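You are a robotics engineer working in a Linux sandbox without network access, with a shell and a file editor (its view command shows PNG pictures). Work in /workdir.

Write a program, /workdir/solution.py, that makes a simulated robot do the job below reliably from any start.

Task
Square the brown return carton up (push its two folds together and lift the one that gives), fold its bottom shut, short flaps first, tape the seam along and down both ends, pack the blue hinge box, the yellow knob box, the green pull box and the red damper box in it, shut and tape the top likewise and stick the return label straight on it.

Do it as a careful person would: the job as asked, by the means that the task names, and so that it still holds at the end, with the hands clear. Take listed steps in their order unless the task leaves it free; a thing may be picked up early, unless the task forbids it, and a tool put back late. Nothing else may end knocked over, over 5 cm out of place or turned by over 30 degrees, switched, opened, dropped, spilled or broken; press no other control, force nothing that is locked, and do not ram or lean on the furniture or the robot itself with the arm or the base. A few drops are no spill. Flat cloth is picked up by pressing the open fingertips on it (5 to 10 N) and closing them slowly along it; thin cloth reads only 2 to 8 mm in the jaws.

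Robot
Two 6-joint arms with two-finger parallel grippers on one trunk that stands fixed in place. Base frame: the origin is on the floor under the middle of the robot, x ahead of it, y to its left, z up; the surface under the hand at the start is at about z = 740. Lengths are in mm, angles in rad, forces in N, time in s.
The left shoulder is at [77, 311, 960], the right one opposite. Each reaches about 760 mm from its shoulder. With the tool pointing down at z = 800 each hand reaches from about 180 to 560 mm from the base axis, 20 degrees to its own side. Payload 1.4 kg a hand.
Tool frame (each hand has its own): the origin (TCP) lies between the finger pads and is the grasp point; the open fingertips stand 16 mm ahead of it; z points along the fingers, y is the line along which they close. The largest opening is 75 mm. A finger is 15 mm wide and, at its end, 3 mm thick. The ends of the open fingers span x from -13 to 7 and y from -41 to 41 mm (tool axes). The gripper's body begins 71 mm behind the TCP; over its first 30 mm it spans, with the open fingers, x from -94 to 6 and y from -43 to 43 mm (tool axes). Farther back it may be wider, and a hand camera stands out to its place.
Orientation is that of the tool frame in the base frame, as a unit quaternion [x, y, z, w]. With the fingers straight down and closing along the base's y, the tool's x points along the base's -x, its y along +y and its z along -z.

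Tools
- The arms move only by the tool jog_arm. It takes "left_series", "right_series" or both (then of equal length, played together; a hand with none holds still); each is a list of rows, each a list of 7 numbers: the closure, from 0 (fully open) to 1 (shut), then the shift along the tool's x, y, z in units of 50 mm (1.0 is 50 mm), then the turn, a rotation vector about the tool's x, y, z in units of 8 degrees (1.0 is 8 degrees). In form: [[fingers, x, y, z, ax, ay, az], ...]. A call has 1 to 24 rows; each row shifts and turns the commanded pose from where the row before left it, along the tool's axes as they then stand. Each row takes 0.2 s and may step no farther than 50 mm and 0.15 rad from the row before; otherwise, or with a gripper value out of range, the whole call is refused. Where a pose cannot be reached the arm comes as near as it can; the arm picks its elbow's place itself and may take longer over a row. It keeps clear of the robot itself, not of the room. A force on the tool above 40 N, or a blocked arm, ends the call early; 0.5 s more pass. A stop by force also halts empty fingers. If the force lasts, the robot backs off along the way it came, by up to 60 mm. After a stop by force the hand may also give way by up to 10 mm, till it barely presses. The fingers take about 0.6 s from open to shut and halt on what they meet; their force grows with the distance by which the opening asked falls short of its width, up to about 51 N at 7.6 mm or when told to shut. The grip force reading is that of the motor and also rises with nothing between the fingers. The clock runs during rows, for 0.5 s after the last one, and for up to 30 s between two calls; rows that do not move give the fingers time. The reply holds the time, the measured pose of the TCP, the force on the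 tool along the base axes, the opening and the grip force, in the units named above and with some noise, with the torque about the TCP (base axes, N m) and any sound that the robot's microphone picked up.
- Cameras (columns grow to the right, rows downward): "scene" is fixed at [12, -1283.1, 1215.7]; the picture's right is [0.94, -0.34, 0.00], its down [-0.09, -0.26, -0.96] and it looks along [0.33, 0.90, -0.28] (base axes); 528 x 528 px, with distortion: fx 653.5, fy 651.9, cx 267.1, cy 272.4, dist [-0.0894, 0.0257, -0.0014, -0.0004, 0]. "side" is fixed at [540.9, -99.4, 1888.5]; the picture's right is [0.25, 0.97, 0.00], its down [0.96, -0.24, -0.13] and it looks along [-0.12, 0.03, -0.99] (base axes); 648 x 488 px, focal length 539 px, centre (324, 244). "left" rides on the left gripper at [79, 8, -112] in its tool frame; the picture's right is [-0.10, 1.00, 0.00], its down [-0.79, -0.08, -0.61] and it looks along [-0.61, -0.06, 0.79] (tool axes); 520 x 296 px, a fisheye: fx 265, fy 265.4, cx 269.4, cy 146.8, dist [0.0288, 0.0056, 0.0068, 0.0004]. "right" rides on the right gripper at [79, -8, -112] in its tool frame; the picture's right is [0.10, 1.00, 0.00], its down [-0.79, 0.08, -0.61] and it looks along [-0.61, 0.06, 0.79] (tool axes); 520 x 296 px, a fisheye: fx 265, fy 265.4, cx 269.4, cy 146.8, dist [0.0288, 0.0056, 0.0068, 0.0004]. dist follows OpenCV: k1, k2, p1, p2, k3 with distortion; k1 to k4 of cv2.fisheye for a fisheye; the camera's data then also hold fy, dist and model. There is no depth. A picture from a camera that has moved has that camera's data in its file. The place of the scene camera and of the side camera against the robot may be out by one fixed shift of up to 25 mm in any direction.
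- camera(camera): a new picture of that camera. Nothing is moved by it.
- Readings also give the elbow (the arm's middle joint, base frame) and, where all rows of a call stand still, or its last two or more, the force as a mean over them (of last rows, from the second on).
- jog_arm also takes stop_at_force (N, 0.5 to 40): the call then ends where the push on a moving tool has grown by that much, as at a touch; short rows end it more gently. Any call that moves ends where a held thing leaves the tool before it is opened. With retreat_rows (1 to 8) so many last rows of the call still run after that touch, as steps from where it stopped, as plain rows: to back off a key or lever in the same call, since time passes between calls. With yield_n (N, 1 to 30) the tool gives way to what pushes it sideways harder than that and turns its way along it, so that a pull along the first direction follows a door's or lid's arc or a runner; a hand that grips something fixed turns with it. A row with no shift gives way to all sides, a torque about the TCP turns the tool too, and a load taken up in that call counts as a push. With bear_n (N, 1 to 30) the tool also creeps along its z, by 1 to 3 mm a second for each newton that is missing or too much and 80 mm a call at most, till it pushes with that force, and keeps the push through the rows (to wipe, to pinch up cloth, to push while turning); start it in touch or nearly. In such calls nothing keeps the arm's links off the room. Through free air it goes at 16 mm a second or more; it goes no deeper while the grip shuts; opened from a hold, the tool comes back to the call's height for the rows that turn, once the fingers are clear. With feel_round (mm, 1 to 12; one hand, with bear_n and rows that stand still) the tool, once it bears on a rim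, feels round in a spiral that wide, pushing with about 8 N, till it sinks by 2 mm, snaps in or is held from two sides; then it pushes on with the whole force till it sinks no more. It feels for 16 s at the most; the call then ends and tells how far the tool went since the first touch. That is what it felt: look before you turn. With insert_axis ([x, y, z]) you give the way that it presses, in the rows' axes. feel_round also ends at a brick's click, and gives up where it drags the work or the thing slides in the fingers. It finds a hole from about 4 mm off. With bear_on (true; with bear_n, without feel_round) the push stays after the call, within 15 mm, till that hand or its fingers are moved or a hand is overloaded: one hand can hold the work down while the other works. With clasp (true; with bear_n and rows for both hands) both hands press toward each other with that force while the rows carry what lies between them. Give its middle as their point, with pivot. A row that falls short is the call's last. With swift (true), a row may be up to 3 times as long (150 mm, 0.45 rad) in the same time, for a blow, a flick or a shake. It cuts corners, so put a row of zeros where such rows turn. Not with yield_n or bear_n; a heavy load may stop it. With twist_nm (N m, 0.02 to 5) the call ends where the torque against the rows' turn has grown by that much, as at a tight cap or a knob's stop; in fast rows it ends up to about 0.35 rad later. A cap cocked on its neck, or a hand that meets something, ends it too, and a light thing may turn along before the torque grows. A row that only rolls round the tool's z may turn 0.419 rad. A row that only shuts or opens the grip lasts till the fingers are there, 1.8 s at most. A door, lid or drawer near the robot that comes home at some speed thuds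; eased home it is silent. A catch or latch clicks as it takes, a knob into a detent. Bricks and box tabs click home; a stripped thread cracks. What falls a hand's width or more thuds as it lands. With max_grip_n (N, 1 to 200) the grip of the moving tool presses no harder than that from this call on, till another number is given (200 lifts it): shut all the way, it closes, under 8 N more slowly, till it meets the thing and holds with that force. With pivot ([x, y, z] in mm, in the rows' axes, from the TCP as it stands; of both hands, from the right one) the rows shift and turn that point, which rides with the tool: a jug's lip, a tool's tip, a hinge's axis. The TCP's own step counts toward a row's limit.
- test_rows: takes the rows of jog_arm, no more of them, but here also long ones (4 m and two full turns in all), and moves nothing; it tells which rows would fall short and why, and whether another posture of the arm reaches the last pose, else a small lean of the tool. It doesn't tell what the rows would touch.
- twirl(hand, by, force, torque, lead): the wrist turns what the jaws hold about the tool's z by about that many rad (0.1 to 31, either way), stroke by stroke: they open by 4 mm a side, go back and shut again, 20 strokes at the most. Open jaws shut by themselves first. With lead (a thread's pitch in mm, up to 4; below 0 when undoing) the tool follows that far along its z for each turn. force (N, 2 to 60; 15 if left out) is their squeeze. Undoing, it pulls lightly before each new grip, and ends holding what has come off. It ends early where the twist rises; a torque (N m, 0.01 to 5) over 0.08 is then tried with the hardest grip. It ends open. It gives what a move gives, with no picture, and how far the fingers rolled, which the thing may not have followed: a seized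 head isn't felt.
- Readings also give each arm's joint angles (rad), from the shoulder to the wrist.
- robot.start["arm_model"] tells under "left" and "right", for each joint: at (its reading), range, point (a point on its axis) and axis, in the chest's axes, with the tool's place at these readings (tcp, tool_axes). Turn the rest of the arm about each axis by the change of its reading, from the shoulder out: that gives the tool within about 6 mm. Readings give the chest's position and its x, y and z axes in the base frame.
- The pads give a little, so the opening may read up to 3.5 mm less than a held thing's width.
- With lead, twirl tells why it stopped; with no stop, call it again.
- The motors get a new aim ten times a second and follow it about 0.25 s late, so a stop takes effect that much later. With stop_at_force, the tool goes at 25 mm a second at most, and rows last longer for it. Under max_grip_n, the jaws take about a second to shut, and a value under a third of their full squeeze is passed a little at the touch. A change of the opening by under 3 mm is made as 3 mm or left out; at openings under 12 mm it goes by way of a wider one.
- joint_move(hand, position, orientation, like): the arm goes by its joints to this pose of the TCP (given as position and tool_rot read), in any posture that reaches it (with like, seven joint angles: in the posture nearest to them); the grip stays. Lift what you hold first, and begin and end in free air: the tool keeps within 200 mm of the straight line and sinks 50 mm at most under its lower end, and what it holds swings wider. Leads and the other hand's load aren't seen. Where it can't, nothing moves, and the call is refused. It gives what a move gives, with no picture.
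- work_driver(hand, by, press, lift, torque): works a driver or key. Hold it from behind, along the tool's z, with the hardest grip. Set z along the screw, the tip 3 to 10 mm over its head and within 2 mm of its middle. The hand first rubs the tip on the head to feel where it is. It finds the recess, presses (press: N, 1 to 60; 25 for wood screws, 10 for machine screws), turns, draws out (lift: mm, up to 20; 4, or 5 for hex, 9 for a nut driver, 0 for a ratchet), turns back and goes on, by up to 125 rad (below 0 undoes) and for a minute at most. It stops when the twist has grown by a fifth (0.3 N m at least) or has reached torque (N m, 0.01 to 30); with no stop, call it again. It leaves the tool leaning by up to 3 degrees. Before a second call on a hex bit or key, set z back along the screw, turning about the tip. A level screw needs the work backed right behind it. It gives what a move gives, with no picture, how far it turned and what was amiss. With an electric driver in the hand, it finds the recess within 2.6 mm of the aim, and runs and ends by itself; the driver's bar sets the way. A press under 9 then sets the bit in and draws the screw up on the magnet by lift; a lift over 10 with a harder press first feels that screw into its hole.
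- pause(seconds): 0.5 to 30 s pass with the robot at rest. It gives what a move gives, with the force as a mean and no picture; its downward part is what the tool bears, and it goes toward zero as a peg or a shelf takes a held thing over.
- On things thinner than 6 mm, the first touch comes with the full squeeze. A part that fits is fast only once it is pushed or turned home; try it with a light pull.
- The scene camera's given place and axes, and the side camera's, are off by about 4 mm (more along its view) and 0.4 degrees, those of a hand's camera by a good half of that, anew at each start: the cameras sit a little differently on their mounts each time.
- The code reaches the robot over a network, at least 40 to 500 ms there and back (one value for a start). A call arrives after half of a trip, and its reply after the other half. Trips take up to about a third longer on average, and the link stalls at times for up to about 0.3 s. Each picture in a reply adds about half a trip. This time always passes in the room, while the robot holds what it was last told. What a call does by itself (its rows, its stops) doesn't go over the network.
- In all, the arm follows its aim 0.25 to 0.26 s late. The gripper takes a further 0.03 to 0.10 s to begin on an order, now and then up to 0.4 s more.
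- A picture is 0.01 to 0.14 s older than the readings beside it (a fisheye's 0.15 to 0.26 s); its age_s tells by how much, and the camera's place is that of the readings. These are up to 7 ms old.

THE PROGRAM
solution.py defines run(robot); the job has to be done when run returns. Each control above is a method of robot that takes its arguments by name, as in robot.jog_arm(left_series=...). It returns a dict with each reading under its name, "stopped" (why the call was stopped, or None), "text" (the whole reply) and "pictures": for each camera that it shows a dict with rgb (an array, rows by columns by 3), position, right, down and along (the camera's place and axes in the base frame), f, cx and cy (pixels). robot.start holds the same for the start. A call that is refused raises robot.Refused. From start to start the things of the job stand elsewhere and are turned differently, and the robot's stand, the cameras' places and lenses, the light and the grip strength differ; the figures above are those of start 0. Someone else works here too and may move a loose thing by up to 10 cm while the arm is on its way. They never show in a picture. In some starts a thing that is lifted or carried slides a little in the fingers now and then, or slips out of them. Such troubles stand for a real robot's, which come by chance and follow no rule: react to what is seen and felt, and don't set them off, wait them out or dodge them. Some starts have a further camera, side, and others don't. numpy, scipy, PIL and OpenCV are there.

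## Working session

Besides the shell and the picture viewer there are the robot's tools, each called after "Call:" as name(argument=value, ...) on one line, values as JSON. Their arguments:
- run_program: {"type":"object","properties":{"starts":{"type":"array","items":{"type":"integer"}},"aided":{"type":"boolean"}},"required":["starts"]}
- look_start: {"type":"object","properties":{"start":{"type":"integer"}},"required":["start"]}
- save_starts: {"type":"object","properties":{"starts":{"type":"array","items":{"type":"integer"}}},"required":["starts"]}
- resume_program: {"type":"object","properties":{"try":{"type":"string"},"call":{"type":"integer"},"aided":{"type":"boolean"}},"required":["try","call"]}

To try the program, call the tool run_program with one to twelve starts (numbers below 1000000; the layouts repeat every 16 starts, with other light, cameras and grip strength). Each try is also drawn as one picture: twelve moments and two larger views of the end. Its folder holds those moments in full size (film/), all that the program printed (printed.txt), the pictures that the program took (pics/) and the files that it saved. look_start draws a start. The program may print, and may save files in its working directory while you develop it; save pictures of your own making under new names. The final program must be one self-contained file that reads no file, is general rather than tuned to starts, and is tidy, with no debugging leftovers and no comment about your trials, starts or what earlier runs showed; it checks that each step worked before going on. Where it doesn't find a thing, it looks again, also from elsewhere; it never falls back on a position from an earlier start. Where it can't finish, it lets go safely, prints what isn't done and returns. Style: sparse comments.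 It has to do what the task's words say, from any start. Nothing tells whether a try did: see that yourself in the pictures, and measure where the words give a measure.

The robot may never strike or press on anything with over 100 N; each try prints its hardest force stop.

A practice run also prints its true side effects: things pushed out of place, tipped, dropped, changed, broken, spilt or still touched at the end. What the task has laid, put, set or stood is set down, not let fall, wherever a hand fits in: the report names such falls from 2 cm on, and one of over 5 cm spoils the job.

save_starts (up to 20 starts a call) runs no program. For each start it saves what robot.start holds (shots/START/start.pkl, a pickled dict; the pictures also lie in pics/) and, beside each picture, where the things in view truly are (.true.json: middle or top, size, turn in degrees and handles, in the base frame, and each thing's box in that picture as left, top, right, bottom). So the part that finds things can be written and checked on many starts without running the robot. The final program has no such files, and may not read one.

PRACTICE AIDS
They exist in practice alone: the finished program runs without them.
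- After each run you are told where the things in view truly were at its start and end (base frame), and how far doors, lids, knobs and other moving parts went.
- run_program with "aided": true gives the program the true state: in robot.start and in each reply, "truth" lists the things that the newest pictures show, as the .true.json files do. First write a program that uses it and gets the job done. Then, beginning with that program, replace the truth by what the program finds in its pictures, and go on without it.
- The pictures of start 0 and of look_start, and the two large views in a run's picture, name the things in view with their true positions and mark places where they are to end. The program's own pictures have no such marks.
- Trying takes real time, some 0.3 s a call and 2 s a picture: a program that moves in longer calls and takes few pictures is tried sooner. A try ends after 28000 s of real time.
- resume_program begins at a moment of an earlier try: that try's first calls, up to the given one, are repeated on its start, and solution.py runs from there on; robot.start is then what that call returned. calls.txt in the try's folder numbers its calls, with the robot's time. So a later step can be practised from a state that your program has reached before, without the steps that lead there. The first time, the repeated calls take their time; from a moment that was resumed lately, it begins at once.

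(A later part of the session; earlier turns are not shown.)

```bash
cd /workdir && cat src/d_sight.py src/e_things.py
```

```text
# ---------------------------------------------------------------- the hand cameras

TONES = vec([1 / 3, 1, 0], [1 / 3, -1, 1], [1 / 3, 0, -1])


class View:
    """A hand camera's picture; the arm's calibration tells where it was taken from."""

    def __init__(self, arm, other, picture):
        self.arm, self.rgb, self.cast = arm, picture['rgb'], NONE
        self.focal, self.centre = vec(picture['f'], picture['fy']), vec(picture['cx'], picture['cy'])
        angles = np.linspace(0, 1.4, 300)
        self.fisheye = angles, angles * (1 + angles[:, None] ** vec(2, 4, 6, 8) @ picture['dist'])
        axes = Rotation.from_matrix(np.c_[picture['right'], picture['down'], picture['along']]).as_matrix()
        self.mount = Place(arm.told.local(picture['position']), arm.told.R.T @ axes)
        chain, tool = arm.chain(arm.q), arm.pose
        self.q, self.slack = arm.q - arm.offset, (tool.p - chain.p, chain.R.T @ tool.R)
        self.locate()
        self.free = self.past_arms = np.ones(self.rgb.shape[:2], np.uint8)
        for body in (arm, other):
            for ball, radius in zip(*body.body(body.q, 1 - body.opening / OPENING)):
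                way = norm(ball - self.eye.p)
                if way > radius + 8 and self.eye.local(ball)[2] > .2 * way:
                    cv2.circle(self.free, self.project(ball).astype(int).tolist(),
                               int(1.1 * self.focal[0] * np.arcsin(radius / way)), 0, -1)

    def locate(self):
        p, R = self.arm.chain(self.q + self.arm.offset)[:2]
        tool = Place(p + self.slack[0], R @ self.slack[1])
        self.eye = Place(tool(self.mount.p + self.arm.mount[:3]), tool.R @ spin(self.arm.mount[3:]) @ self.mount.R)

    def hide(self, blocks):
        self.free = self.past_arms.copy()
        for middle, half in blocks:
            points = middle(RIMS @ solid(-half, half)).reshape(-1, 3)
            points = points[unit(self.eye.local(points))[:, 2] > .2]
            if len(points):
                cv2.fillConvexPoly(self.free, cv2.convexHull(self.project(points).astype(np.int32)), 0)

    @cached_property
    def tone(self):
        """Logarithms of brightness, red over green and green over blue."""
        return (np.log(cv2.GaussianBlur(self.rgb + np.float32(12), (0, 0), .6)) @ TONES).astype(np.float32)

    def sample(self, image, pixels):
        """The image's values at the pixels, and whether these are in plain view."""
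        pixels = pixels.astype(np.float32)
        return cv2.remap(image, pixels, None, cv2.INTER_LINEAR), cv2.remap(self.free, pixels, None, cv2.INTER_NEAREST) > 0

    def sees(self, point):
        return self.sample(self.free, self.project(point)[None, None])[1].item()

    def bent(self):
        angles, radii = self.fisheye
        return angles, radii * (1 + self.arm.optics[0] + self.arm.optics[1] * angles ** 2)

    def project(self, points):
        d = self.eye.local(points)
        radius = np.interp(np.arctan2(norm(d[..., :2], axis=-1), d[..., 2]), *self.bent())
        return unit(d[..., :2]) * radius[..., None] * self.focal + self.centre + self.arm.optics[2:]

    def rays(self, pixels):
        u = (pixels - self.centre - self.arm.optics[2:]) / self.focal
        angle = np.interp(norm(u, axis=-1), *self.bent()[::-1])[..., None]
        return np.concatenate([unit(u) * np.sin(angle), np.cos(angle)], -1) @ self.eye.R.T


def match(views):
    """Features of all views in one list, and pairs of them that look alike."""
    sift, pixels, looks, pairs = cv2.SIFT_create(900, contrastThreshold=.02, enable_precise_upscale=True), [], [], []
    for view in views:
        keys, d = sift.detectAndCompute(cv2.cvtColor(view.rgb, cv2.COLOR_RGB2GRAY), view.free)
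        pixels.append(np.reshape([key.pt for key in keys], (-1, 2)))
        looks.append(np.sqrt(d / d.sum(1, keepdims=True)) if len(keys) > 8 else None)
    first = np.cumsum([0] + [len(p) for p in pixels])
    for i, j in combinations([i for i, d in enumerate(looks) if d is not None], 2):
        unlike = 1 - looks[i] @ looks[j].T
        best, rows = np.argpartition(unlike, 1, axis=1)[:, :2], np.arange(len(unlike))
        good = (unlike[rows, best[:, 0]] < .6 * unlike[rows, best[:, 1]]) & (unlike.argmin(0)[best[:, 0]] == rows)
        if good.sum() >= 8:
            pairs += list(np.c_[first[i] + rows[good], first[j] + best[good, 0]])
    return pixels, np.reshape(pairs, (-1, 2))


FAULTS = np.r_[rad([.7, .35, .3, 3, 2, 2.2]), [2.2] * 3, [.004] * 3, .005, .005, 2, 2, .0035, .0035, 10, 6, 6]
JITTER = rad(vec(.12, .05, .05, .06, .08, .05))


def calibrate(arms, views):
    """Finds the faults of joints, cameras and shoulders for which the views agree; gives the points they agree on."""
    pixels, pairs = match(views)
    owner, size = np.repeat(np.arange(len(views)), [len(p) for p in pixels]), len(FAULTS)
    share = np.c_[np.kron([[view.arm is arm for arm in arms] for view in views], np.diag(FAULTS)),
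                  np.kron(np.eye(len(views)), np.eye(size, 6) * JITTER)]
    columns = (owner[pairs][..., None] * size + np.arange(size)).ravel()

    def lines(faults):
        found = []
        for view, own, spots in zip(views, faults.reshape(-1, size), pixels):
            view.arm.tune(own)
            view.locate()
            found.append(np.stack(np.broadcast_arrays(view.eye.p, view.rays(spots))))
        return np.hstack(found)[:, pairs.T].swapaxes(0, 1)

    def error(a, b):
        across = np.cross(a[0] - b[0], a[1])
        return 265 * (across * b[1]).sum(1) / np.hypot(norm(across, axis=1), norm(np.cross(a[0] - b[0], b[1]), axis=1))

    x = np.zeros(share.shape[1])
    for scale in (25, 15, 8, 4, 2, 1, .7, .7):
        a, b = lines(share @ x)
        e = error(a, b)
        moved = [lines(share @ x + np.tile(d, len(views))) for d in np.diag(FAULTS) / 1000]
        slope = (np.array([(error(c, b), error(a, d)) for c, d in moved]).T - e[:, None, None]) * 1000 / FAULTS
        slope = csr_matrix((slope.ravel(), columns, np.arange(len(e) + 1) * 2 * size), (len(e), len(share)))
        for _ in range(4):
            weighed = slope.T.multiply(1 / ((1 + (e / scale) ** 2) * .7 * scale) ** 2).tocsr()
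            step = np.linalg.solve(share.T @ (weighed @ slope) @ share + np.eye(len(x)), share.T @ (weighed @ e) + x)
            x, e = x - step, e - slope @ (share @ step)
    a, b = lines(share @ x)
    for arm, own in zip(arms, x[:2 * size].reshape(2, -1)):
        arm.tune(own * FAULTS)
    normal = np.cross(a[1], b[1])
    way = (np.cross(b[0] - a[0], b[1]) * normal).sum(1) / ((normal ** 2).sum(1) + 1e-9)
    return (a[0] + way[:, None] * a[1])[(np.abs(error(a, b)) < .7) & (norm(normal, axis=1) > .25)]


# Shapes are stacks of plates, each given by a corner and its two neighbours.

STEPS = (np.arange(6) + .5) / 6
CORNERS = vec([1, 0, 0], [0, 1, 0], [-1, 1, 1], [0, 0, 1])
SIDES = np.roll(CORNERS, -1, 0) - CORNERS
RIMS = (CORNERS[:, None] + STEPS[:, None] * SIDES[:, None]).reshape(-1, 3)


def plate(corner, u, v):
    return vec(*corner) + vec(NONE, u, v)


def solid(low, high):
    size = np.diag(np.subtract(high, low))
    return np.array([plate(corner, way * size[i - 1], way * size[i - 2]) for corner, way in ((low, 1), (high, -1))
                     for i in range(3)])


def depth(eye, rays, plates):
    """How far each ray runs until it meets a plate."""
    u, v = plates[:, 1] - plates[:, 0], plates[:, 2] - plates[:, 0]
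    into = np.linalg.inv(np.stack([u, v, np.cross(u, v)], 1))
    start, way = (eye - plates[:, 0])[:, None] @ into, rays @ into
    run = -start[..., 2] / (way[..., 2] + 1e-18)
    inside = (np.abs(start + run[..., None] * way - .5)[..., :2].max(-1) <= .5) & (run > 0)
    return np.where(inside, run, np.inf).min(0)


class Edges:
    """The contrast that the views show across the outline of shape(x), by the offset from it in pixels."""

    def __init__(self, views, shape, x, contrast, offsets, creases=0):
        plates = shape(x)
        points = (RIMS @ np.array([plates] + [shape(x + .1 * d) for d in np.eye(len(x))])).reshape(len(x) + 1, -1, 3)
        along = np.repeat(SIDES @ plates, len(STEPS), 1).reshape(-1, 3)
        found = [(0 * offsets[None], 0 * x[None], vec(.3), [True])]
        for view in views:
            eye, pixels = view.eye.p, view.project(points)
            normal = unit(view.project(points[0] + .01 * along) - pixels[0])[:, ::-1] * (1, -1)
            before, after = (depth(eye, view.rays(pixels[0] + side * normal), plates) for side in (-1, 1))
            sign, way = np.isfinite(before) * 1. - np.isfinite(after), norm(points[0] - eye, axis=1)
            inner = (sign == 0) & (np.minimum(before, after) > way - 8) & (creases > 0)
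            use = ((sign != 0) | inner) & view.sample(view.free, pixels[:1])[1][0]
            if not use.any():
                continue
            (a, a_seen), (b, b_seen) = (view.sample(view.tone, pixels[0, use, None] + (offsets[:, None] + side)
                                                    * normal[use, None]) for side in (-1, 1))
            outline = np.tanh(np.maximum(sign[use, None] * ((a - b) @ contrast), 0))
            crease = creases * np.tanh(5 * np.abs(a - b)[..., 0])
            found.append((np.where(inner[use, None], crease, outline) * a_seen * b_seen,
                          (10 * (pixels[1:] - pixels[0]) * normal).sum(-1).T[use],
                          np.minimum(norm(along[use], axis=1) / way[use], .25), sign[use] != 0))
        self.offsets = offsets
        self.strength, self.slope, self.weight, self.outer = map(np.concatenate, zip(*found))

    def scores(self, changes, blur):
        smooth = cv2.blur(self.strength, (blur, 1))
        at = np.interp(changes @ self.slope.T, self.offsets, np.arange(len(self.offsets))).round().astype(int)
        return smooth[np.arange(len(smooth)), at] @ self.weight / self.weight.sum()

    def draw(self, change, stray, spread, widths):
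        """Draws the change on to the nearest edges, in ever narrower windows."""
        for width in widths:
            off = self.offsets - (self.slope @ change)[:, None]
            pull = self.strength ** 2 * np.exp(-.5 * (off / width) ** 2)
            weighed = self.slope.T * (8 * self.weight * pull.max(1) / width)
            change = change + np.linalg.solve(weighed @ self.slope + np.diag(spread ** -2.), weighed @ (
                (pull * off).sum(1) / (pull.sum(1) + 1e-9)) - (stray + change) / spread ** 2)
        return change


def fit(views, shape, starts, spread, contrast, **options):
    """The x near one of the starts that lays shape(x) on the views' edges, and the share of its outline that shows."""
    spread = vec(*spread)
    grid = vec(*product(*[np.linspace(-s, s, n) for s, n in zip(spread, (13, 13, 9))]))
    grid = np.pad(grid, ((0, 0), (0, len(spread) - 3)))

    def rough(start):
        scores = Edges(views, shape, start, contrast, np.arange(-50., 51), **options).scores(grid, 5)
        return scores.max(), start + grid[scores.argmax()]

    def fine(x):
        mean = x
        for widths in ((5, 5, 4, 4, 3, 3), (3, 2.5, 2, 2, 2, 2), (2, 1.5, 1.5, 1.5, 1.5, 1.5)):
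            edges = Edges(views, shape, x, contrast, np.arange(-12, 12.1, .5), **options)
            x = x + edges.draw(0 * x, x - mean, spread, widths)
        edges = Edges(views, shape, x, contrast, vec(-1, 0, 1), **options)
        return np.average(edges.strength.max(1), weights=edges.weight * edges.outer), x

    best = sorted((rough(vec(*start)) for start in starts), key=lambda found: -found[0])[:3]
    return max((fine(x) for _, x in best), key=lambda found: found[0])[::-1]


GRID = np.stack(np.mgrid[60:1100:4, -860:860:4, :1], -1)[:, :, 0].astype(float)


def mosaic(views, z, likeness):
    """A map of likeness(tone) at height z over the table."""
    points, total, weights = GRID + (TABLE + z) * Z, 0, 1e-3
    for view in views:
        values, seen = view.sample(likeness(view.tone - view.cast).astype(np.float32), view.project(points))
        way = view.eye.p - points
        weight = seen * (way[..., 2] * 400 / (way ** 2).sum(-1)) ** 3
        total, weights = total + weight * values, weights + weight
    return (total / weights).astype(np.float32)


def whiten(views):
    """Gives each view the tone that the bare table has in it."""
    points = GRID[60:190:3, 100:340:3] + TABLE * Z
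    tones = np.ma.masked_invalid([np.where(seen[..., None], tone, np.nan)
                                  for tone, seen in (view.sample(view.tone, view.project(points)) for view in views)])
    tones, casts = tones.reshape(len(views), -1, 3), np.zeros((len(views), 1, 3))
    for _ in range(3):
        common = np.ma.median(tones - casts, 0)
        bare = (common[:, 0] > np.ma.median(common[:, 0])).filled(False)
        casts = np.ma.median((tones - common)[:, bare], 1, keepdims=True).filled(0)
    for view, cast in zip(views, casts[:, 0] + np.ma.median(common[bare], 0).filled(0)):
        view.cast = cast


def spotted(chart, plates, yaws):
    """The likeliest places of the shape on a map: for each, x, y and yaw at all yaws, the best first, and a score."""
    size, scores = int(norm(plates[..., :2], axis=-1).max() / 3) + 14, []
    for yaw in yaws:
        stamp = np.zeros((2 * size + 1,) * 2, np.float32)
        for corners in CORNERS @ place(0, 0, 0, yaw)(plates):
            cv2.fillConvexPoly(stamp, (corners[:, 1::-1] / 4 + size).round().astype(np.int32), 1)
        scores.append(cv2.filter2D(chart, -1, stamp - cv2.GaussianBlur(stamp, (0, 0), 4), borderType=cv2.BORDER_CONSTANT))
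    scores, points = np.reshape(scores, (len(yaws), -1)), GRID.reshape(-1, 3)[:, :2]
    while True:
        near = norm(points - points[scores.max(0).argmax()], axis=1) < 60
        starts = np.c_[points[near][scores[:, near].argmax(1)], yaws]
        yield starts[np.argsort(-scores[:, near].max(1))], max(scores.max(), 1e-6)
        scores[:, near] = -np.inf


# ---------------------------------------------------------------- the things

CARD, FLAP, WALL = 3.5, 76, 101
HALF_W, HALF_L, LEGS, BASE = 78.5, 113.5, FLAP + WALL, WALL + CARD
BOXES = {'green': vec(125, 40, 30), 'blue': vec(100, 55, 38), 'red': vec(70, 45, 28), 'yellow': vec(75, 50, 38)}
FAR, LEFT, NEAR, RIGHT = 0, 90, 180, 270
ROLLER, ROLLER_RADIUS, GUN_WEIGHT, GUN_HEIGHT = vec(141, -50, 0), 12, 5.2, TABLE + 29
GUN_BALLS = vec(*[(x, -17, 0, 22) for x in (-135, -105, -75, -45, -20)], (37, 9, 0, 56), (95, -20, -3, 27),
                (118, -30, 0, 26), (141, -50, 0, 16))


def like(tone, weights):
    return lambda t: np.exp(-(t - tone) ** 2 @ vec(*weights))


def hue(u, v):
    def likeness(t):
        strength = np.clip(4 * (t[..., 1:] @ (u, v) - 1.5 * np.abs(t[..., 1:] @ (v, -u)) - .08), 0, 1)
        return strength * np.clip(2 * t[..., 0] + 3.2, 0, 1) ** 2
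    return likeness


def disc(centre, radius):
    strip = plate((-radius * cos(15), -radius * sin(15), 0), 2 * radius * cos(15) * X, 2 * radius * sin(15) * Y)
    return np.array([place(*centre, yaw)(strip) for yaw in range(0, 180, 30)])


def border(size, width):
    return np.array([plate(s * size / 2, -s * size[i] * np.eye(3)[i], -s * width * np.eye(3)[1 - i])
                     for i, s in product((0, 1), (-1, 1))])


# A thing's shape in its own frame, that frame's height, and how it shows on a map and at its edges.
Look = namedtuple('Look', 'plates z stamp level likeness contrast yaws tries')


def box_look(size, u, v):
    u, v = unit(vec(u, v))
    return Look(solid(-size / 2, size / 2), size[2] / 2, border(size, 4), size[2], hue(u, v), vec(0, u, v) * 5,
                range(0, 180, 15), 12)


FLAT = np.vstack([solid((-111, -123, 4), (35, 123, 9.5)), solid((45, -126.5, 8), (261, 126.5, 12)),
                  solid((-111, -126.5, 0), (110, 126.5, 3.5)), solid((110, -123, 2), (261, 123, 7))])
RED_PARTS = np.vstack([solid((-150, -26.7, -14), (-24, -8.4, 15.4)), disc((37, 9.2, 24), 37)])
BROWN, ON_WOOD = like((-.32, .11, .2), (15, 150, 80)), vec(-2, 3, 3)
LOOKS = {'gun': Look(RED_PARTS, 29, RED_PARTS, 50, hue(.97, -.24), vec(0, 3, -3), range(0, 360, 5), 3),
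         'carton': Look(FLAT, 0, FLAT[:12], 8, BROWN, ON_WOOD, range(0, 360, 3), 1),
         'feeder': Look(solid((-57.4, -49.2, 0), (59.4, 56.8, 73)), 0, border(vec(124, 124, 0), 18), 70,
                        lambda t: np.clip(-2 * t[..., 0] - 1.2, 0, 1) * (t[..., 1] < .05), vec(-1.5, -1, -1),
                        range(-130, -45, 10), 9),
         'green': box_look(BOXES['green'], -1, .5), 'blue': box_look(BOXES['blue'], -.67, -.75),
         'red': box_look(BOXES['red'], 1, -.25), 'yellow': box_look(BOXES['yellow'], .03, 1.1)}


def flap(rim, side, angle):
    """The frame on a flap's hinge: x is its outward normal, z runs to its edge."""
    R = rim.R @ turn(Z, side)
    return Place(rim.p + R @ (vec(HALF_L - CARD, 0, -CARD) if side % 180 else vec(HALF_W - CARD, 0, 0)),
                 R @ turn(Y, -angle))


def shell(x, height, lying):
    """The squared carton's plates; x holds x, y, yaw, its shear and the angles of its upper flaps."""
    plates = [plate((-HALF_W, -HALF_L, 0), 2 * HALF_W * X, 2 * HALF_L * Y)] if height == BASE else []
    for side, angle in zip((FAR, LEFT, NEAR, RIGHT), x[4:]):
        out, half = (HALF_L, HALF_W) if side % 180 else (HALF_W, HALF_L)
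        plates.append(place(0, 0, 0, side)(plate((out, -half, 0), 2 * half * Y, height * Z)))
        plates.append(flap(place(0, 0, height), side, angle)(plate((CARD, 4 - half, 0), 2 * (half - 4) * Y, FLAP * Z)))
    plates = np.array(plates) @ vec([cos(x[3]), sin(x[3]), 0], Y, Z)
    if lying:
        plates = plates @ turn(Y, 90) + vec((height + FLAP) / 2, 0, HALF_W * cos(x[3]))
    return place(x[0], x[1], TABLE, x[2])(plates)


class GunGrip:
    """A grip on the handle of the lying gun, with the camera toward its nose or its tail."""

    def __init__(self, along, lean, to_nose):
        self.tool = Place(vec(along, -17, -7), down(180 * to_nose, lean))
        self.roller = self.tool.local(ROLLER)
        self.load = GUN_WEIGHT, self.tool.local(vec(-6, -10, 0)), np.c_[self.tool.local(GUN_BALLS[:, :3]), GUN_BALLS[:, 3]]

    def on(self, gun):
        return Aim(gun(self.tool.p), gun.R @ self.tool.R)

    def rolling(self, top, y, z, steep, facing=0, force=0):
        """The roller at y, z over the seam; it presses down, or to the right as facing grows."""
        R = top.R @ turn(Z, -90) @ turn(Y, steep) @ turn(X, 90) @ self.tool.R
        return Aim(top(0, y, z), R, self.roller, top.R @ vec(0, -sin(facing), -cos(facing)) * force)


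TAPING = GunGrip(-56, 4, True)
```

```bash
cd /workdir && cat src/g_eyes.py src/m_work.py aid.py dev.py sol_aid.py mk.py
```

```text
class Eyes(Rig):
    """Finds the things and keeps track of them."""

    doubted = NONE

    def rest(self, *arms):
        for arm in arms:
            aim = Aim(vec(270, 460 * arm.sign, 980), down(35 * arm.sign, 15))
            if norm(arm.pose.p - aim.point) > 30:
                self.travel(arm, aim)

    def look(self, arm):
        self.wait(.5)
        return View(arm, self.other(arm), self.call('camera', camera=arm.name)['pictures'][arm.name])

    def outlooks(self, arm, target, near, far, closure):
        """Some comfortable aims from which the camera sees target."""
        aims = (arm.gaze(target, way, down(heading(target - arm.base) + yaw, lean, side))
                for way, yaw, lean, side in self.random.uniform((near, -75, -25, -35), (far, 75, 55, 35), (400, 4)))
        return list(islice((aim for aim in aims if self.ease(arm, [aim], closure, partner=None) > 20), 12))

    def tour(self, arm, aims, closure):
        views = []
        while aims:
            self.travel(arm, aims.pop(np.argmin([norm(arm.joints(aim) - arm.q) for aim in aims])), closure)
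            views.append(self.look(arm))
        return views

    def sweep(self, arm, rounds):
        """Views of the arm's side of the table, from postures that differ as much as they can."""
        aims, postures = [], [arm.q]
        for x, y in [*product((330, 520, 720), (-40, 250, 520))] * rounds:
            options = self.outlooks(arm, vec(x, y * arm.sign, TABLE + 30), 280, 480, 1)
            if options:
                aims.append(max(options, key=lambda aim: norm(arm.joints(aim) - postures, axis=1).min()))
                postures.append(arm.joints(aims[-1]))
        views = self.tour(arm, aims, 1)
        self.rest(arm)
        return views

    def circle(self, arm, target, count, near=260, far=380):
        """Views of target from directions that differ as much as they can."""
        options = self.outlooks(arm, target, near, far, 0)
        ways, picked = np.array([aim.R @ unit(aim.at - arm.lens) for aim in options]), []
        for _ in options[:count]:
            picked.append(cdist(ways, np.vstack([ways[picked], ways.mean(0)])).min(1).argmax())
        return self.tour(arm, [options[i] for i in picked], 0)

    def each(self, arms, gather):
        views = []
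        for arm in arms:
            if len(arms) > 1:
                self.rest(self.other(arm))
            views += gather(arm)
        return views

    def inside_table(self, points):
        return -distance(points * (1, 1, 0), self.table.block((-340, -600, -2000), (340, 600, 2000)))

    def blocks(self, *skip):
        return [block for name, blocks in self.room.items() if name not in ('table', 'robot', *skip) for block in blocks]

    def enter(self, name, spot):
        self.places[name] = spot
        if name in BOXES:
            corners = [(-BOXES[name] / 2, BOXES[name] / 2)]
        else:
            corners = {'carton': [((-112, -128, 0), (262, 128, 12))], 'feeder': [((-60, -84, 0), (60, 58, 77))],
                       'gun': [((-153, -29, -29), (-15, -5, 20)), ((-18, -46, -29), (92, 63, 29)),
                               ((92, -62, -29), (153, 0, 29))]}[name]
        self.room[name] = [spot.block(*pair) for pair in corners]

    def showing(self, views, name, middle):
        """The best views of the thing's middle, with what stands in front of it masked."""
        def shows(view):
            foot = view.eye.p * (1, 1, 0) + middle * Z
            view.hide([b for b in self.blocks(name, 'unseen', 'work') if distance(foot, b) < norm(foot - middle) - 30])
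            return view.sees(middle)

        views = sorted(views, key=lambda view: norm(view.eye.p - middle) ** 2 / max((view.eye.p - middle)[2], 1))
        return list(islice(filter(shows, views), 12)) or views

    def refine(self, views, name, starts, rise=1):
        """The thing's place near one of the starts, and how well it fits."""
        look = LOOKS[name]
        middle = vec(*starts[0][:2], TABLE + 20)
        x, quality = fit(self.showing(views, name, middle), lambda x: place(x[0], x[1], TABLE + look.z + x[3], x[2])(look.plates),
                         [(*start, 0) for start in starts], (15, 15, 10, rise), look.contrast)
        return place(x[0], x[1], TABLE + look.z + x[3] * (rise > 1), x[2]), quality

    def search(self, views, name, rise=1):
        look = LOOKS[name]
        for view in views:
            view.hide(self.blocks(name, 'unseen', 'work') + self.room['robot'][:1])
        chart = mosaic(views, look.level, look.likeness) * (self.inside_table(GRID) > -20)
        found = [(self.refine(views, name, starts[:look.tries], rise), score)
                 for starts, score in islice(spotted(chart, look.stamp, look.yaws), 3)]
        return max(found, key=lambda f: f[0][1] * f[1] ** .5)[0]

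    def judge(self, views, name):
        whiten(views)
        old = self.places[name]
        return max(self.search(views, name), self.refine(views, name, [(*old.p[:2], old.yaw)]), key=lambda found: found[1])

    def find(self, name, *arms):
        """Looks at the thing from near by, and from farther round if it does not show."""
        look = LOOKS[name]
        middle = self.places[name]((look.plates.min((0, 1)) + look.plates.max((0, 1))) / 2)
        for gather in (lambda arm: self.circle(arm, middle, 4 // len(arms)), lambda arm: self.circle(arm, middle, 5, 380, 480),
                       lambda arm: self.sweep(arm, 1)):
            views = self.each(arms, gather)
            spot, quality = self.judge(views, name)
            self.report(name, views, spot, quality)
            if quality > .4:
                self.enter(name, spot)
                return spot
        raise Trouble(f'the {name} is not to be seen')

    def check_stayed(self, arm, name):
        """Checks in the hand's present picture that the thing lies where it was found, unless that was found twice."""
        old, views = self.places[name], [self.look(arm)]
        spot, quality = self.refine(views, name, [(*old.p[:2], old.yaw)])
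        self.report(name + ' hover', views, spot, quality)
        if (quality < .4 or norm(spot.p - old.p) > 10) and norm(old.p - self.doubted) > 6:
            self.doubted = old.p
            raise Miss(f'the {name} has moved')

    def handle(self, arm, name, work):
        """Does the work, and begins it anew whenever the thing is missed or slips away."""
        for _ in range(6):
            try:
                return work()
            except Miss as miss:
                self.note('MISS', miss)
                if name not in self.room:
                    old = self.places[name]
                    self.enter(name, Place(vec(*arm.pose(arm.centre)[:2], old.p[2]), old.R))
                arm.hold()
                self.grip(arm, 0)
                self.go(arm, arm.aim.push(NONE).by(max(TABLE + 110 - arm.aim.point[2], 0) * Z), step=20)
        raise Trouble(f'the {name} cannot be kept in the hand')

    def find_card(self, points):
        """The instruction card is the plane that most of the high points lie in."""
        points = points[(points[:, 2] > TABLE + 85) & (self.inside_table(points) > -60)]
        for width in (60, 25, 12, 8):
            middle = np.median(points, 0)
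            normal = np.linalg.eigh(np.cov(points.T))[1][:, 0]
            points = points[np.abs((points - middle) @ normal) < width]
        card = Place(middle, frame(normal * np.sign(normal[0]), Z))
        low, high = np.percentile(card.local(points), (.5, 99.5), axis=0)
        self.room['card'] = [card.block((low[0] - 130, low[1] - 40, -3), (high[0] + 25, high[1] + 40, 150))]

    def survey(self):
        """Calibrates the arms and finds everything on the table."""
        floor = place(0, 0, TABLE)
        self.room['unseen'] = [floor.block((160, -900, 0), (1200, 900, 110)), floor.block((560, -900, 0), (1200, 900, 320))]
        self.rest(self.right, self.left)
        views = self.sweep(self.left, 2) + self.sweep(self.right, 2)
        self.take_stock(views)
        self.dump("survey", views)

    def take_stock(self, views):
        points = calibrate(self.arms, views)
        whiten(views)
        wood = mosaic(views, 0, like(NONE, (30, 150, 150)))
        x, y, yaw = next(spotted(wood, plate((-340, -600, 0), 680 * X, 1200 * Y)[None], range(-15, 16)))[0][0]
        self.table, self.places, self.qualities = place(x, y, 0, yaw), {}, []
        low = np.mean([TABLE + LOOKS[name].z - self.search(views, name, 6)[0].p[2] for name in ('gun', 'carton')])
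        self.level(views, place(0, 0, low))
        self.find_card(points + low * Z)
        for name in LOOKS:
            spot, quality = self.search(views, name, 3)
            self.qualities.append(quality)
            self.enter(name, spot)
        feet = np.array([spot.p - LOOKS[name].z * Z for name, spot in self.places.items()])
        middle = feet.mean(0)
        slope = np.linalg.lstsq(np.vstack([(feet - middle)[:, :2], 100 * np.eye(2)]), np.r_[(feet - middle)[:, 2], 0, 0], rcond=None)[0]
        R = spin(vec(-slope[1], slope[0], 0))
        self.level(views, Place(vec(*middle[:2], TABLE) - R @ middle, R))
        for name, spot in self.places.items():
            self.enter(name, self.refine(views, name, [(*spot.p[:2], spot.yaw)])[0])
        del self.room['unseen']

    def level(self, views, change):
        for view in views:
            view.eye = Place(change(view.eye.p), change.R @ view.eye.R)
        for arm in self.arms:
            arm.tune(np.r_[arm.faults[:16], rotvec(change.R @ arm.seat.R)[:2], change(arm.seat.p) - arm.base])
            arm.aim, arm.aim_q = Aim(*arm.pose), arm.q

    def carton_lies(self, lying, length):
        self.carton = lying
        half = (length + FLAP) / 2
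        self.room['carton'] = [lying.block((-half, -HALF_L, 0), (half, HALF_L, 2 * HALF_W))]

    def carton_stands(self, spot, height, flaps):
        self.carton = spot
        self.room['carton'] = [spot.block((-HALF_W, -HALF_L, 0), (HALF_W, HALF_L, height + flaps))]

    # the whole job

    def clear_packing_spot(self):
        self.make_room(PACK_SPOT.block((-100, -130, 0), (100, 170, 1)), True)

    def free_gun_home(self):
        self.find_rim(BASE, 90, 90)
        balls = self.gun_home(GUN_BALLS[:, :3])
        way = next(way for way in np.outer(range(0, 400, 10), self.carton.R[:, 1])
                   if (distance(balls - way, self.room['carton'][0]) - GUN_BALLS[:, 3]).min() > 45)
        if way.any():
            self.shift(Place(self.carton.p + way, self.carton.R), BASE)
            self.find_rim(BASE, 90, 90)

    def steps(self):
        return [('survey', self.survey), ('parked', self.park_gun), ('ready', self.lay_ready), ('square', self.square),
                ('stood', lambda: self.stand_up(LEGS, self.tape_spot)), ('short', lambda: self.fold_short(LEGS, 152)),
                ('long', lambda: self.fold_long(LEGS)), ('taped', lambda: self.tape(LEGS)), ('cleared', self.clear_packing_spot),
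                ('tipped', self.tip_over), ('open', lambda: self.stand_up(BASE, PACK_SPOT)),
                *[(name, lambda name=name: self.pack(name)) for name in BOXES],
                ('short2', lambda: self.fold_short(BASE, 100)), ('long2', lambda: self.fold_long(BASE)),
                ('taped2', lambda: self.tape(BASE)), ('freed', self.free_gun_home), ('gun', self.return_gun)]
from dev import *
class Aid(Dev,Job):
    def body(s,tag,z,arms,**k):
        V=s.each(arms,lambda a:s.circle(a,s.carton(0,0,z),3,300,420)); s.tell()
        s.dump(tag,V,**k); return (s.T['carton']['centre']+s.T['back wall']['centre'])/2,wrap(s.T['carton']['yaw']+90,180)
    def find_lying(s,length):
        m,yaw=s.body('lying',80,s.arms,length=length); c=place(*m[:2],740,yaw); c=Place(c(-(76-(length-101))/2,0,0),c.R); s.carton_lies(c,length); return c
    def find_rim(s,height,short,long,arms=None):
        m,yaw=s.body('rim',height-20,s.arms if arms is None else arms,height=height,short=short,long=long); s.carton_stands(place(*m[:2],740,yaw),height,76*cos(min(short,long))+4); return place(*m[:2],740+height,yaw)
    def work(s,first='survey',last=None):
        S=s.steps(); names=[n for n,_ in S]
        for n,f in S[names.index(first):names.index(last)+1 if last else None]:
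            f()
            if n=='survey': s.align()
            s.save(n)
"""Development harness: logging, checkpoints, truth."""
import sys,pickle,os,glob,time,traceback
sys.path.insert(0,'/workdir')
import prog
from prog import *
np.set_printoptions(precision=1,suppress=True,linewidth=200)
I=lambda v: np.round(v).astype(int)
CAL={12:[-1.1,.14,.6,.95,-1.82,.4, .1,-.1,1.1,1.2,1.3,-4.8]}
STD=[h+'_'+k for h in ('left','right') for k in ('position','tool_rot','wrist_force','torque','opening','gripper_force','joint angles','elbow')]+['stopped','clock','chest position','chest axes','text','pictures','truth','sound']
NAME={'carton':'carton','gun':'red tape gun','feeder':'label feeder','blue':'blue hinge box','yellow':'yellow knob box','green':'green pull box','red':'red damper box'}
class Dev:
    n=0; W=place(0,0,0);  quiet=False; clock=0; keep=False
    def say(s,*a):
        with open('log.txt','a') as f: print(*a,file=f)
    def note(s,*a): s.say(f'[{s.n} {s.clock:.0f}s]',*a)
    def call(s,control,**args):
        r=super().call(control,**args); s.n+=1; s.clock=r.get('clock',s.clock); s.take(r)
        if control=='camera' and s.keep:
            c=dict(r['pictures'][args['camera']]); c.update(cam=args['camera'],n=s.n,truth=r.get('truth'))
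            pickle.dump(c,open(f'shot_{s.n:04d}_{c["cam"]}.pkl','wb'))
        extra=[f'{k[:24]}: {str(v)[:110]}' for k,v in r.items() if k not in STD and not any(w in k for w in ('allow a turn','taken','mean force','stops so far','stopped in')) and control!='camera']
        if extra or r.get('stopped'): s.note(r.get('stopped') or '',*extra)
        return r
    def take(s,r):
        if not hasattr(s,'T'): s.T={}
        for t in r.get('truth') or []:
            t=dict(t)
            for k in ('centre','top','pivot','handles'):
                if k in t: t[k]=s.W(np.array(t[k],float))
            if 'yaw' in t: t['yaw']=round(t['yaw']+s.W.yaw,1)
            s.T[t['name'].replace('brown return ','').replace('carton ','')]=t
    def st(s,tag,*arms):
        for a in arms: s.note(tag,a.name[0],I(a.pose(a.aim.at)),'miss',I(s.miss(a)),I(deg(rotvec(a.aim.R@a.pose.R.T))),'F',I(a.force),'o',round(a.opening))
    def tell(s,*names,cam='scene',tag=''):
        if not s.T: return
        if cam: s.keep=True; s.call('camera',camera=cam); s.keep=False
        c=s.T['carton']; o=f"{tag} carton {I(c['centre'])} yaw {c['yaw']:.0f} tilt {c['tilt']} |"
        for n,t in sorted(s.T.items()):
            if 'now' in t and n!='back wall' and abs(t['now'])>.9: o+=' '+''.join(w[0] for w in n.split()[:2])+' %.0f'%t['now']
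        for n in names:
            n=next((k for k in s.T if k.startswith(n+' ') and k.endswith('box')),n)
            if n in s.T: o+=f" | {n} {I(s.T[n]['centre'])} {s.T[n].get('yaw')} {s.T[n].get('tilt')}"
        s.note(o)
    def save(s,name):
        s.wait(.5); d={k:v for k,v in s.__dict__.items() if k!='robot'}
        pickle.dump(d,open(f'ck_{name}.pkl','wb')); s.note('CHECKPOINT',name)
    def load(s,run,name):
        s.__dict__.update(pickle.load(open(glob.glob(f'/workdir/runs/{run}*/ck_{name}.pkl')[0],'rb')))
    def align(s):
        if not s.T: return
        ns=['carton',*BOXES]; A=np.array([s.places[n].p[:2] for n in ns]); B=np.array([s.T[NAME[n]]['centre'][:2] for n in ns])
        k=norm(A-B,axis=1)<30; A,B=A[k],B[k]
        a,b=A-A.mean(0),B-B.mean(0); th=deg(np.arctan2(np.sum(b[:,0]*a[:,1]-b[:,1]*a[:,0]),np.sum(a*b)))
        s.W=Place(np.r_[A.mean(0),0]-turn(Z,th)@np.r_[B.mean(0),0],turn(Z,th)); T=list(s.T.values()); s.take(dict(truth=T))
        s.note('survey',I(s.W.p),round(th,1),*[f'{n} {s.err(n,s.places[n])} q{q*100:.0f}' for n,q in zip(LOOKS,s.qualities)])
    def err(s,n,spot):
        t=s.T.get(NAME[n])
        return I(np.r_[(spot.p-t['centre'])[:2],wrap(spot.yaw-t['yaw'],180 if n in BOXES else 360)]) if t else ''
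    def report(s,name,views,spot,q):
        s.note('found',name,I(np.r_[spot.p[:2],spot.yaw]),'err',s.err(name.split()[0],spot),f'q{q*100:.0f}'); s.dump(name,views)
    def dump(s,name,views,**k):
        for v in views: v.__dict__.pop('tone',None)
        pickle.dump(dict(views=views,T=s.T,room=s.room,places=s.places,table=s.table,carton=getattr(s,'carton',None),**k),open(f'views_{s.n:04d}_{name.replace(" ","_")}.pkl','wb'))
def guard(job,f):
    try: f(job)
    except Exception: job.note(traceback.format_exc()[-900:])
import sys; sys.path.insert(0,'/workdir')
from aid import *
def main(b): b.take(b.robot.start); b.work()
def run(robot): guard(Aid(robot),main)
import glob,sys
src=''.join(open(f).read() for f in sorted(glob.glob('/workdir/src/[a-y]_*.py')))
open('/workdir/prog.py','w').write(src+'\nI=lambda v: np.round(v).astype(int)\n')
```

```bash
cd /workdir && cat src/h_job.py
```

```text
# ---------------------------------------------------------------- the job

LOW_TIP, PIN_TIP = vec(0, -39, 16), vec(0, -3, 15)
SLOTS = {'green': (-31, 12, 7), 'blue': (29, 12, 7), 'red': (-31, 12, 37), 'yellow': (29, 12, 45)}
LEG, END = 58, HALF_L + ROLLER_RADIUS
ALOFT = Aim(vec(330, 560, 1150), down(35, 50))
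TAPE_SPOTS = [place(445, y, TABLE, yaw) for y, yaw in ((-85, 5), (-75, 6), (-65, 7), (-55, 7.5))]
PACK_SPOT = place(412, 30, TABLE, 7)


class Job(Eyes):
    def press(self, arm, aim, force):
        """Comes down on aim and tells the height at which it bears."""
        self.go(arm, aim, aim.push(-force * Z), step=4)
        return arm.pose(aim.at)[2]

    # laying the flat carton ready

    def flat_room(self, poses, *skip, beside=0):
        """The room round the flat carton at each x, y and yaw of its middle, with some more beside its left fold."""
        face = vec(*product(np.linspace(-186 - beside, 186, 13), np.linspace(-127, 127, 8), [6]))
        points = np.array([place(x, y, TABLE, yaw)(face) for x, y, yaw in poses])
        return np.min([distance(points, block).min(1) for block in self.blocks('carton', *skip)]
                      + [self.inside_table(points.mean(1)) - 80], 0)

    def flat_merit(self, pose, *skip):
        """Above 0 where the carton can be squared; larger is better."""
        x, y, yaw = pose
        middle = place(x, y, TABLE, yaw)
        flat = Place(middle(-75, 0, 0), middle.R)
        merit = min(520 - x, y + 60, 150 - y, 2 * (15 - abs(yaw + 90)), self.flat_room(vec(pose), *skip, beside=50)[0] + 6,
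                    self.inside_table(flat(0, -127, 0)) - 20)
        if merit < -15:
            return merit - 100
        return min(merit, self.ease(self.right, [self.lifter(flat, 0, 0).by(30 * flat.R[:, 0])], 0, ['carton', 'table', *skip]) + 5,
                   self.ease(self.left, [self.pin(flat, -142, 0), self.pin(flat, -119, 0, 25)], 1, ['carton', 'table', *skip]))

    def drag(self, start, end):
        """Slides the flat carton with a fingertip of each hand pressed on it."""
        spots = [place(x, y, TABLE + 9, yaw) for x, y, yaw in ramp(start, start, end, step=(8, 8, 3))]

        def touches(arm, x, y, swing, some=slice(None)):
            lean = np.interp(max(norm((spot(x, y, 0) - arm.base)[:2]) for spot in (spots[0], spots[-1])), (420, 660), (0, 45))
            return [Aim(spot(x, y, 0), down(heading(spot(x, y, 0) - arm.base) + swing * arm.sign, lean), vec(4, 0, 16))
                    for spot in spots[some]]

        def rate(option):
            paths = {arm: touches(arm, sign * option[0], sign * option[1], option[2], slice(None, None, max(len(spots) // 3, 1)))
                     for arm, sign in zip(self.arms, (1, -1))}
            uncrossed = min(a.point[1] - b.point[1] for a, b in zip(*paths.values()))
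            return min(uncrossed, *[self.ease(arm, [a], 1, ['carton', 'table'], [b]) for arm in self.arms
                                    for a, b in zip(paths[arm], paths[self.other(arm)])])

        x, y, swing = choose(product((-150, 150, -110, 110, -60, 60), (0, 80, -80, 100), (0, -30)), rate, 25, 5, 'to slide the carton')
        paths = {arm: touches(arm, sign * x, sign * y, swing) for arm, sign in zip(self.arms, (1, -1))}
        self.rest(self.right)
        for arm, path in paths.items():
            self.travel(arm, path[0].by(40 * Z), 1)
        self.move({arm: [path[0].by(4 * Z), path[0].push(-5 * Z)] for arm, path in paths.items()}, step=12)
        self.move({arm: [b.push(2.5 * unit(b.point - a.point) - 5 * Z) for a, b in zip(path, path[1:])] for arm, path in paths.items()})
        self.note('drag', I(start), I(end), x, y, swing); self.st('dragged', *self.arms)
        self.move({arm: [path[-1].push(-5 * Z), path[-1], path[-1].by(50 * Z)] for arm, path in paths.items()}, step=15)

    def lay_ready(self):
        """Slides the flat carton to where both hands can work on it."""
        for tries in range(8):
            flat = self.find('carton', *self.arms)
            now = vec(*flat(75, 0, 0)[:2], wrap(flat.yaw + 90) - 90)
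            if self.flat_merit(now) > -2 * tries:
                return
            goals = sorted(product(range(425, 510, 10), range(-40, 145, 10), range(-99, -80, 3)),
                           key=lambda goal: norm(goal - now) + 4 * abs(goal[2] + 90))
            goal = choose(goals, self.flat_merit, 15, -np.inf, 'to square the carton')
            if self.flat_merit(goal) < 5:
                goal = choose(sorted(goals, key=lambda goal: goal[1]), lambda goal: self.flat_merit(goal, *BOXES), 12, 0,
                              'to square the carton')
                self.make_room(place(*goal[:2], TABLE, goal[2]).block((-250, -145, 0), (200, 145, 1)))
            nodes = np.vstack([now, goal, (now + goal) / 2 + self.random.uniform(-1, 1, (150, 3)) * (90, 120, abs(now - goal)[2] / 2 + 5)])
            for skip in ((), BOXES):
                need = min(8, *self.flat_room(nodes[:2], *skip)) - 3
                path = shortest(nodes, vec(.1, .1, .35), lambda poses: self.flat_room(poses, *skip) > need)
                if path is not None:
                    break
            else:
                raise Trouble('there is no way to slide the carton')
            self.drag(now, now + (path[1] - now) * min(1, 45 / (abs(path[1] - now)[2] + 1)))
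        raise Trouble('the flat carton does not slide into place')

    # squaring

    @staticmethod
    def pin(flat, y, z, lean=0):
        return Aim(flat(0, y, z), flat.R @ turn(Y, -lean) @ down(0, 0, 35), PIN_TIP)

    @staticmethod
    def lifter(flat, angle, off=3, force=2):
        wall = Place(flat(110, -105, 0), flat.R @ turn(Y, -angle))
        return Aim(wall(np.interp(angle, (0, 50), (140, 128)), 0, -off), flat.R @ down(90, 0, 42), LOW_TIP,
                   force * wall.R[:, 2] - max(cos(angle), 0) * flat.R[:, 0])

    def pin_flat(self, flat):
        """Sets the left fingertips on the ledge of the lower bottom flap."""
        left = self.left
        self.travel(left, self.pin(flat, -142, 40), 1)
        self.go(left, self.pin(flat, -142, 10), step=15)
        floor = self.press(left, self.pin(flat, -142, 0), 2) - TABLE
        pressed = self.press(left, self.pin(flat, -142, 0), 8)
        self.go(left, self.pin(flat, -142, 0), self.pin(flat, -142, floor + 9), self.pin(flat, -136, floor + 5), step=3)
        self.settle(left)
        self.go(left, self.pin(flat, -119, floor + 5), step=3)
        self.note('pin free', left.pose(PIN_TIP)[2] - TABLE - floor)
        return self.press(left, self.pin(flat, -119, floor + 3), 8) - pressed

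    def square(self):
        left, right = self.arms
        flat = self.places['carton']
        under = self.lifter(flat, 0, 0, 0).push(NONE).by(4 * flat.R[:, 1])
        outside = under.by(26 * flat.R[:, 0])
        self.travel(right, outside.by(60 * Z), 0)
        ledge = self.pin_flat(flat)
        self.note('ledge', ledge)
        self.go(right, outside.by(12 * Z), step=20)
        floor = self.press(right, outside, 2) - TABLE
        self.go(right, outside.by((floor + 5) * Z), outside.by((floor + 1.5) * Z), step=3)
        self.settle(right)
        self.go(right, under.by((floor + 1.5) * Z), step=4)
        self.note('floor', floor); self.st('under', right)
        flat = Place(flat(0, 4, floor), flat.R)
        self.go(right, *[self.lifter(flat, a) for a in range(4, 105, 5)], step=8)
        held = left.aim.about(PIN_TIP + 6 * X)
        leaning = held._replace(R=turn(flat.R[:, 1], -25) @ held.R)
        self.go(left, leaning, swing=4)
        self.go(right, *[self.lifter(flat, a, force=3) for a in range(110, 136, 5)], step=12)
        self.tell()
        self.wait(20)
        self.go(right, *[self.lifter(flat, a, 8, 0) for a in range(135, 60, -10)], self.lifter(flat, 55, 25, 0), step=15)
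        loose = leaning.push(NONE)
        self.go(left, loose, loose.by(5 * Z), loose.by(flat.R @ vec(0, -25, 20)), step=12)
        self.carton_lies(place(*flat.p, flat.yaw + 90), LEGS)

    # turning the carton over

    def pinch_flap(self, length, spot):
        """Pinches the lying carton's upper flap; gives the arm and its way to tip the carton onto spot."""
        lying = self.find_lying(length)
        first, last = lying((length + FLAP) / 2, 0, 0), spot(-HALF_W, 0, 0)

        def lifting(pitch, arm, slant, y):
            part, aside, lift, bend = (np.interp(pitch, (0, 20, 35, 45, 70, 80, 90), column) for column in (
                (0, .18, .4, .55, 1, 1, 1), (0, 0, 0, .1, 1, 1, 1), (0, 0, 20, 35, 35, 12, 0), (15, 8, 5, 5, 5, 0, 0)))
            R = turn(Z, lying.yaw + aside * wrap(spot.yaw - lying.yaw)) @ turn(Y, pitch)
            edge = first + lying.R @ ((last - first) @ lying.R * (part, aside, 0)) + lift * Z
            hinge = Place(edge + R @ vec(-length, y * arm.sign, 155), R @ turn(Y, bend))
            return Aim(hinge(28 - FLAP, 0, 0), hinge.R @ turn(Z, -slant * arm.sign) @ frame(X, arm.sign * Y))

        def way(grip):
            return [lifting(0, *grip).back(70).by(-15 * Z)] + [lifting(pitch, *grip) for pitch in range(0, 91, 5)]

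        grip = choose(product(self.arms[::-1], (35, 45, 25, 55), (20, 40)), lambda grip: self.ease(grip[0], way(grip), 1, ['carton']),
                      15, -8, 'to stand the carton up')
        arm, aims = grip[0], way(grip)
        self.rest(self.other(arm))
        self.travel(arm, aims[0], .2)
        self.go(arm, aims[1].by(-12 * Z), aims[1], step=10)
        self.grip(arm, 1)
        self.st('pinched', arm)
        return arm, aims

    def stand_up(self, length, spot):
        for _ in range(3):
            arm, aims = self.pinch_flap(length, spot)
            if arm.opening > 1.5:
                break
            self.grip(arm, .2)
            self.go(arm, aims[1].by(-12 * Z), aims[0], step=14)
        else:
            raise Trouble('the carton cannot be got hold of')
        self.go(arm, *aims[2:], step=14, swing=5)
        self.grip(arm, .5)
        self.go(arm, arm.tipped(aims[-1].back(72).by(8 * Z), 22), step=14)
        self.carton_stands(spot, length, FLAP)

    def clamp(self, middle, spot, gap, force, load=NONE):
        """Aims for a fingertip of each hand on the carton's two short walls."""
        return {arm: Aim(middle + spot.R[:, 1] * arm.sign * (HALF_L + gap), spot.R @ down(0, 12, -50 * arm.sign),
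                         vec(6, -3 * arm.sign, 15), load - spot.R[:, 1] * arm.sign * force) for arm in self.arms}

    def carry(self, clamps, step):
        self.move({arm: [clamp[arm] for clamp in clamps] for arm in self.arms}, step=step)

    def close_in(self, middle, spot, force):
        for arm, aim in self.clamp(middle, spot, 35, 0).items():
            self.travel(arm, aim, 1)
        self.carry([self.clamp(middle, spot, 4, 0), self.clamp(middle, spot, 0, force)], 8)

    def tip_over(self):
        """Clamps the carton between two fingertips and lets it swing over its far edge, away from the robot."""
        self.find_rim(LEGS, 90, 90)
        spot = self.carton
        edge = choose(range(385, 300, -10), lambda x: distance(
            spot([(x - spot.p[0] + BASE + FLAP, y, 0) for y in (-HALF_L, HALF_L)]), self.room['card'][0]).min(),
            15, -np.inf, 'to tip the carton') - spot.p[0]

        def middle(x, tilt):
            return spot(x * X + turn(Y, tilt) @ vec(-HALF_W - 48, 0, 145))

        self.close_in(middle(HALF_W, 0), spot, 7)
        self.st('clamp', *self.arms)
        self.carry([self.clamp(middle(HALF_W, tilt), spot, 0, 7) for tilt in (2, 4, 7, 10, 14, 18, 22)]
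                   + [self.clamp(middle(edge, 22), spot, 0, 7)], 14)
        self.carry([self.clamp(middle(edge, tilt), spot, 0, 7, -.8 * Z) for tilt in range(24, 91, 3)], 12)
        self.carry([self.clamp(middle(edge, 90), spot, gap, 0) for gap in (0, 35)], 12)
        self.carton_lies(Place(spot(edge + (BASE + FLAP) / 2, 0, 0), spot.R), BASE)

    def shift(self, goal, height):
        """Slides the standing carton between two fingertips."""
        start, z, drag = self.carton, (100 if height == LEGS else 82), (.3 if height == LEGS else 1.3)
        self.close_in(start(0, 0, z), start, 5)
        spots = [place(x, y, TABLE, yaw) for x, y, yaw in ramp(*[(*s.p[:2], s.yaw) for s in (start, goal)], step=(10, 10, 1.5))]
        self.carry([self.clamp(spot(0, 0, z), spot, 0, 5, drag * unit(goal.p - start.p)) for spot in spots], 12)
        self.follow({arm: [aim] * 4 for arm, aim in self.clamp(goal(0, 0, z), goal, 0, 5).items()}, free=True, most=3)
        self.st('shifted', *self.arms)
        self.carry([self.clamp(goal(0, 0, z), goal, gap, 0) for gap in (0, 35)], 12)
        self.carton_stands(goal, height, 2 * self.room['carton'][0][1][2] - height)

    def stand_at(self, goal, height, short, long, slack=1):
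        """Sees to it that the carton stands close to goal; gives its rim."""
        for _ in range(4):
            rim = self.find_rim(height, short, long)
            off = np.r_[goal.local(self.carton.p)[:2], self.carton.yaw - goal.yaw]
            self.note('off', off)
            if (np.abs(off) < slack * vec(12, 15, 2.5)).all():
                break
            self.shift(goal, height)
        else:
            rim = self.find_rim(height, short, long)
        return rim

    # flaps

    def fold_short(self, height, left_most):
        """Bends the short flaps far enough in for them to stay level; the left one may meet the contents."""
        rim = self.find_rim(height, 0, 0) if height == LEGS else self.stand_at(self.tape_spot, height, 0, 0, 1.5)
        most = {self.left: left_most, self.right: 152}

        def pusher(arm, angle, off=0, force=0):
            hinge = flap(rim, LEFT if arm is self.left else RIGHT, angle)
            lean, early = np.interp(angle, (0, 100, 150), (50, 35, 26)), np.interp(angle, (25, 95), (1, 0))
            R = rim.R @ turn(Y, -30 * early) @ down(-90 * arm.sign, lean) @ turn(Z, -90 * early * arm.sign)
            return Aim(hinge(CARD + off + 2 * cos(angle), 0, 60), R, TIP, -force * hinge.R[:, 0])

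        for arm in self.arms:
            self.travel(arm, pusher(arm, 0, 45), 1)
        self.move({arm: [pusher(arm, 0, 8)] for arm in self.arms}, step=15)
        self.move({arm: [pusher(arm, min(a, most[arm]), 0, np.interp(a, (0, 20, 130, 150), (0, 3, 3, 5)))
                         for a in range(0, 153, 8)] for arm in self.arms}, step=12)
        self.st('short', *self.arms); self.tell()
        self.wait(25)
        self.move({arm: [pusher(arm, min(a, most[arm]), off) for a, off in ((140, 2), (110, 8), (95, 12), (95, 50))]
                   for arm in self.arms}, step=14)
        self.move({arm: [arm.tipped(arm.aim.by(50 * arm.sign * rim.R[:, 1] + 55 * Z), 10)] for arm in self.arms})
        self.tell()

    def fold_long(self, height):
        """Creases the near flap, then the far one; each hand in turn keeps the carton in place."""
        left, right = self.arms
        rim = self.find_rim(height, 90, 0)

        def pusher(arm, angle, y, off=0, force=0):
            hinge = flap(rim, FAR if arm is left else NEAR, angle)
            return Aim(hinge(CARD + off + 4 * cos(angle), y, 58), rim.R @ down(-90 * arm.sign, 45), TIP,
                       -force * hinge.R[:, 0])

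        def pinch(angle, moment=0):
            hinge = flap(rim, FAR, angle)
            return Aim(hinge(CARD / 2, 78, 48), hinge.R @ down(-90, 55), torque=-moment * rim.R[:, 1])

        astride = Aim(rim(HALF_W + 1 - 13, 66, -1), rim.R @ down(-90, 50), vec(6, 0, 16))
        self.travel(left, astride.by(rim.R @ vec(7, 20, 100)), .5)
        self.travel(right, pusher(right, 0, -45, 45), 1)
        self.go(left, astride.by(rim.R @ vec(7, 12, 40)), astride.by(7 * rim.R[:, 0]).push(-1.5 * Z), step=12)
        left.closure = 1 - 26 / OPENING
        self.move({left: [astride.push(-1.5 * Z)], right: [pusher(right, 0, -45, 2)]}, step=10)
        self.follow({left: [astride] * 4})
        self.st('astride', *self.arms); self.tell()
        angles = range(0, 91, 5)
        force = {a: np.interp(a, (0, 10, 30, 60), (0, 7, 7, 5)) for a in angles}
        self.follow({left: [astride.push(-force[a] * cos(a) * rim.R[:, 0]) for a in angles],
                     right: [pusher(right, a, np.interp(a, (50, 90), (-45, -10)), 0, force[a]) for a in angles]}, gain=.5)
        self.st('near', *self.arms); self.tell()
        self.move({left: [astride], right: [pusher(right, 90, -10, 0, 14)]})
        self.go(left, pinch(0), step=12)
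        self.grip(left, 1)
        self.go(left, *[pinch(a, min(.45, a * .04)) for a in range(0, 71, 10)], step=8, swing=4)
        self.tell()
        self.grip(left, .8)
        self.go(left, pinch(70).back(50), step=15)
        over = pusher(left, 40, 45, 20)
        self.go(left, left.aim.by(70 * Z))
        left.closure = 1
        self.go(left, over.by(rim.R @ vec(0, 20, 20)), over)
        self.go(left, *[pusher(left, a, 45, 0, min(9, (a - 40) / 4)) for a in range(40, 91, 10)], step=8)
        self.tell()
        self.wait(10)
        self.move({arm: [pusher(arm, a, y, off) for a, off in ((90, 0), (75, 0), (60, 3), (40, 25))]
                   for arm, y in ((left, 45), (right, -10))}, step=12)
        self.move({arm: [arm.aim.back(50)] for arm in self.arms})
        self.carton_stands(self.carton, height, 55)
        self.tell()
```

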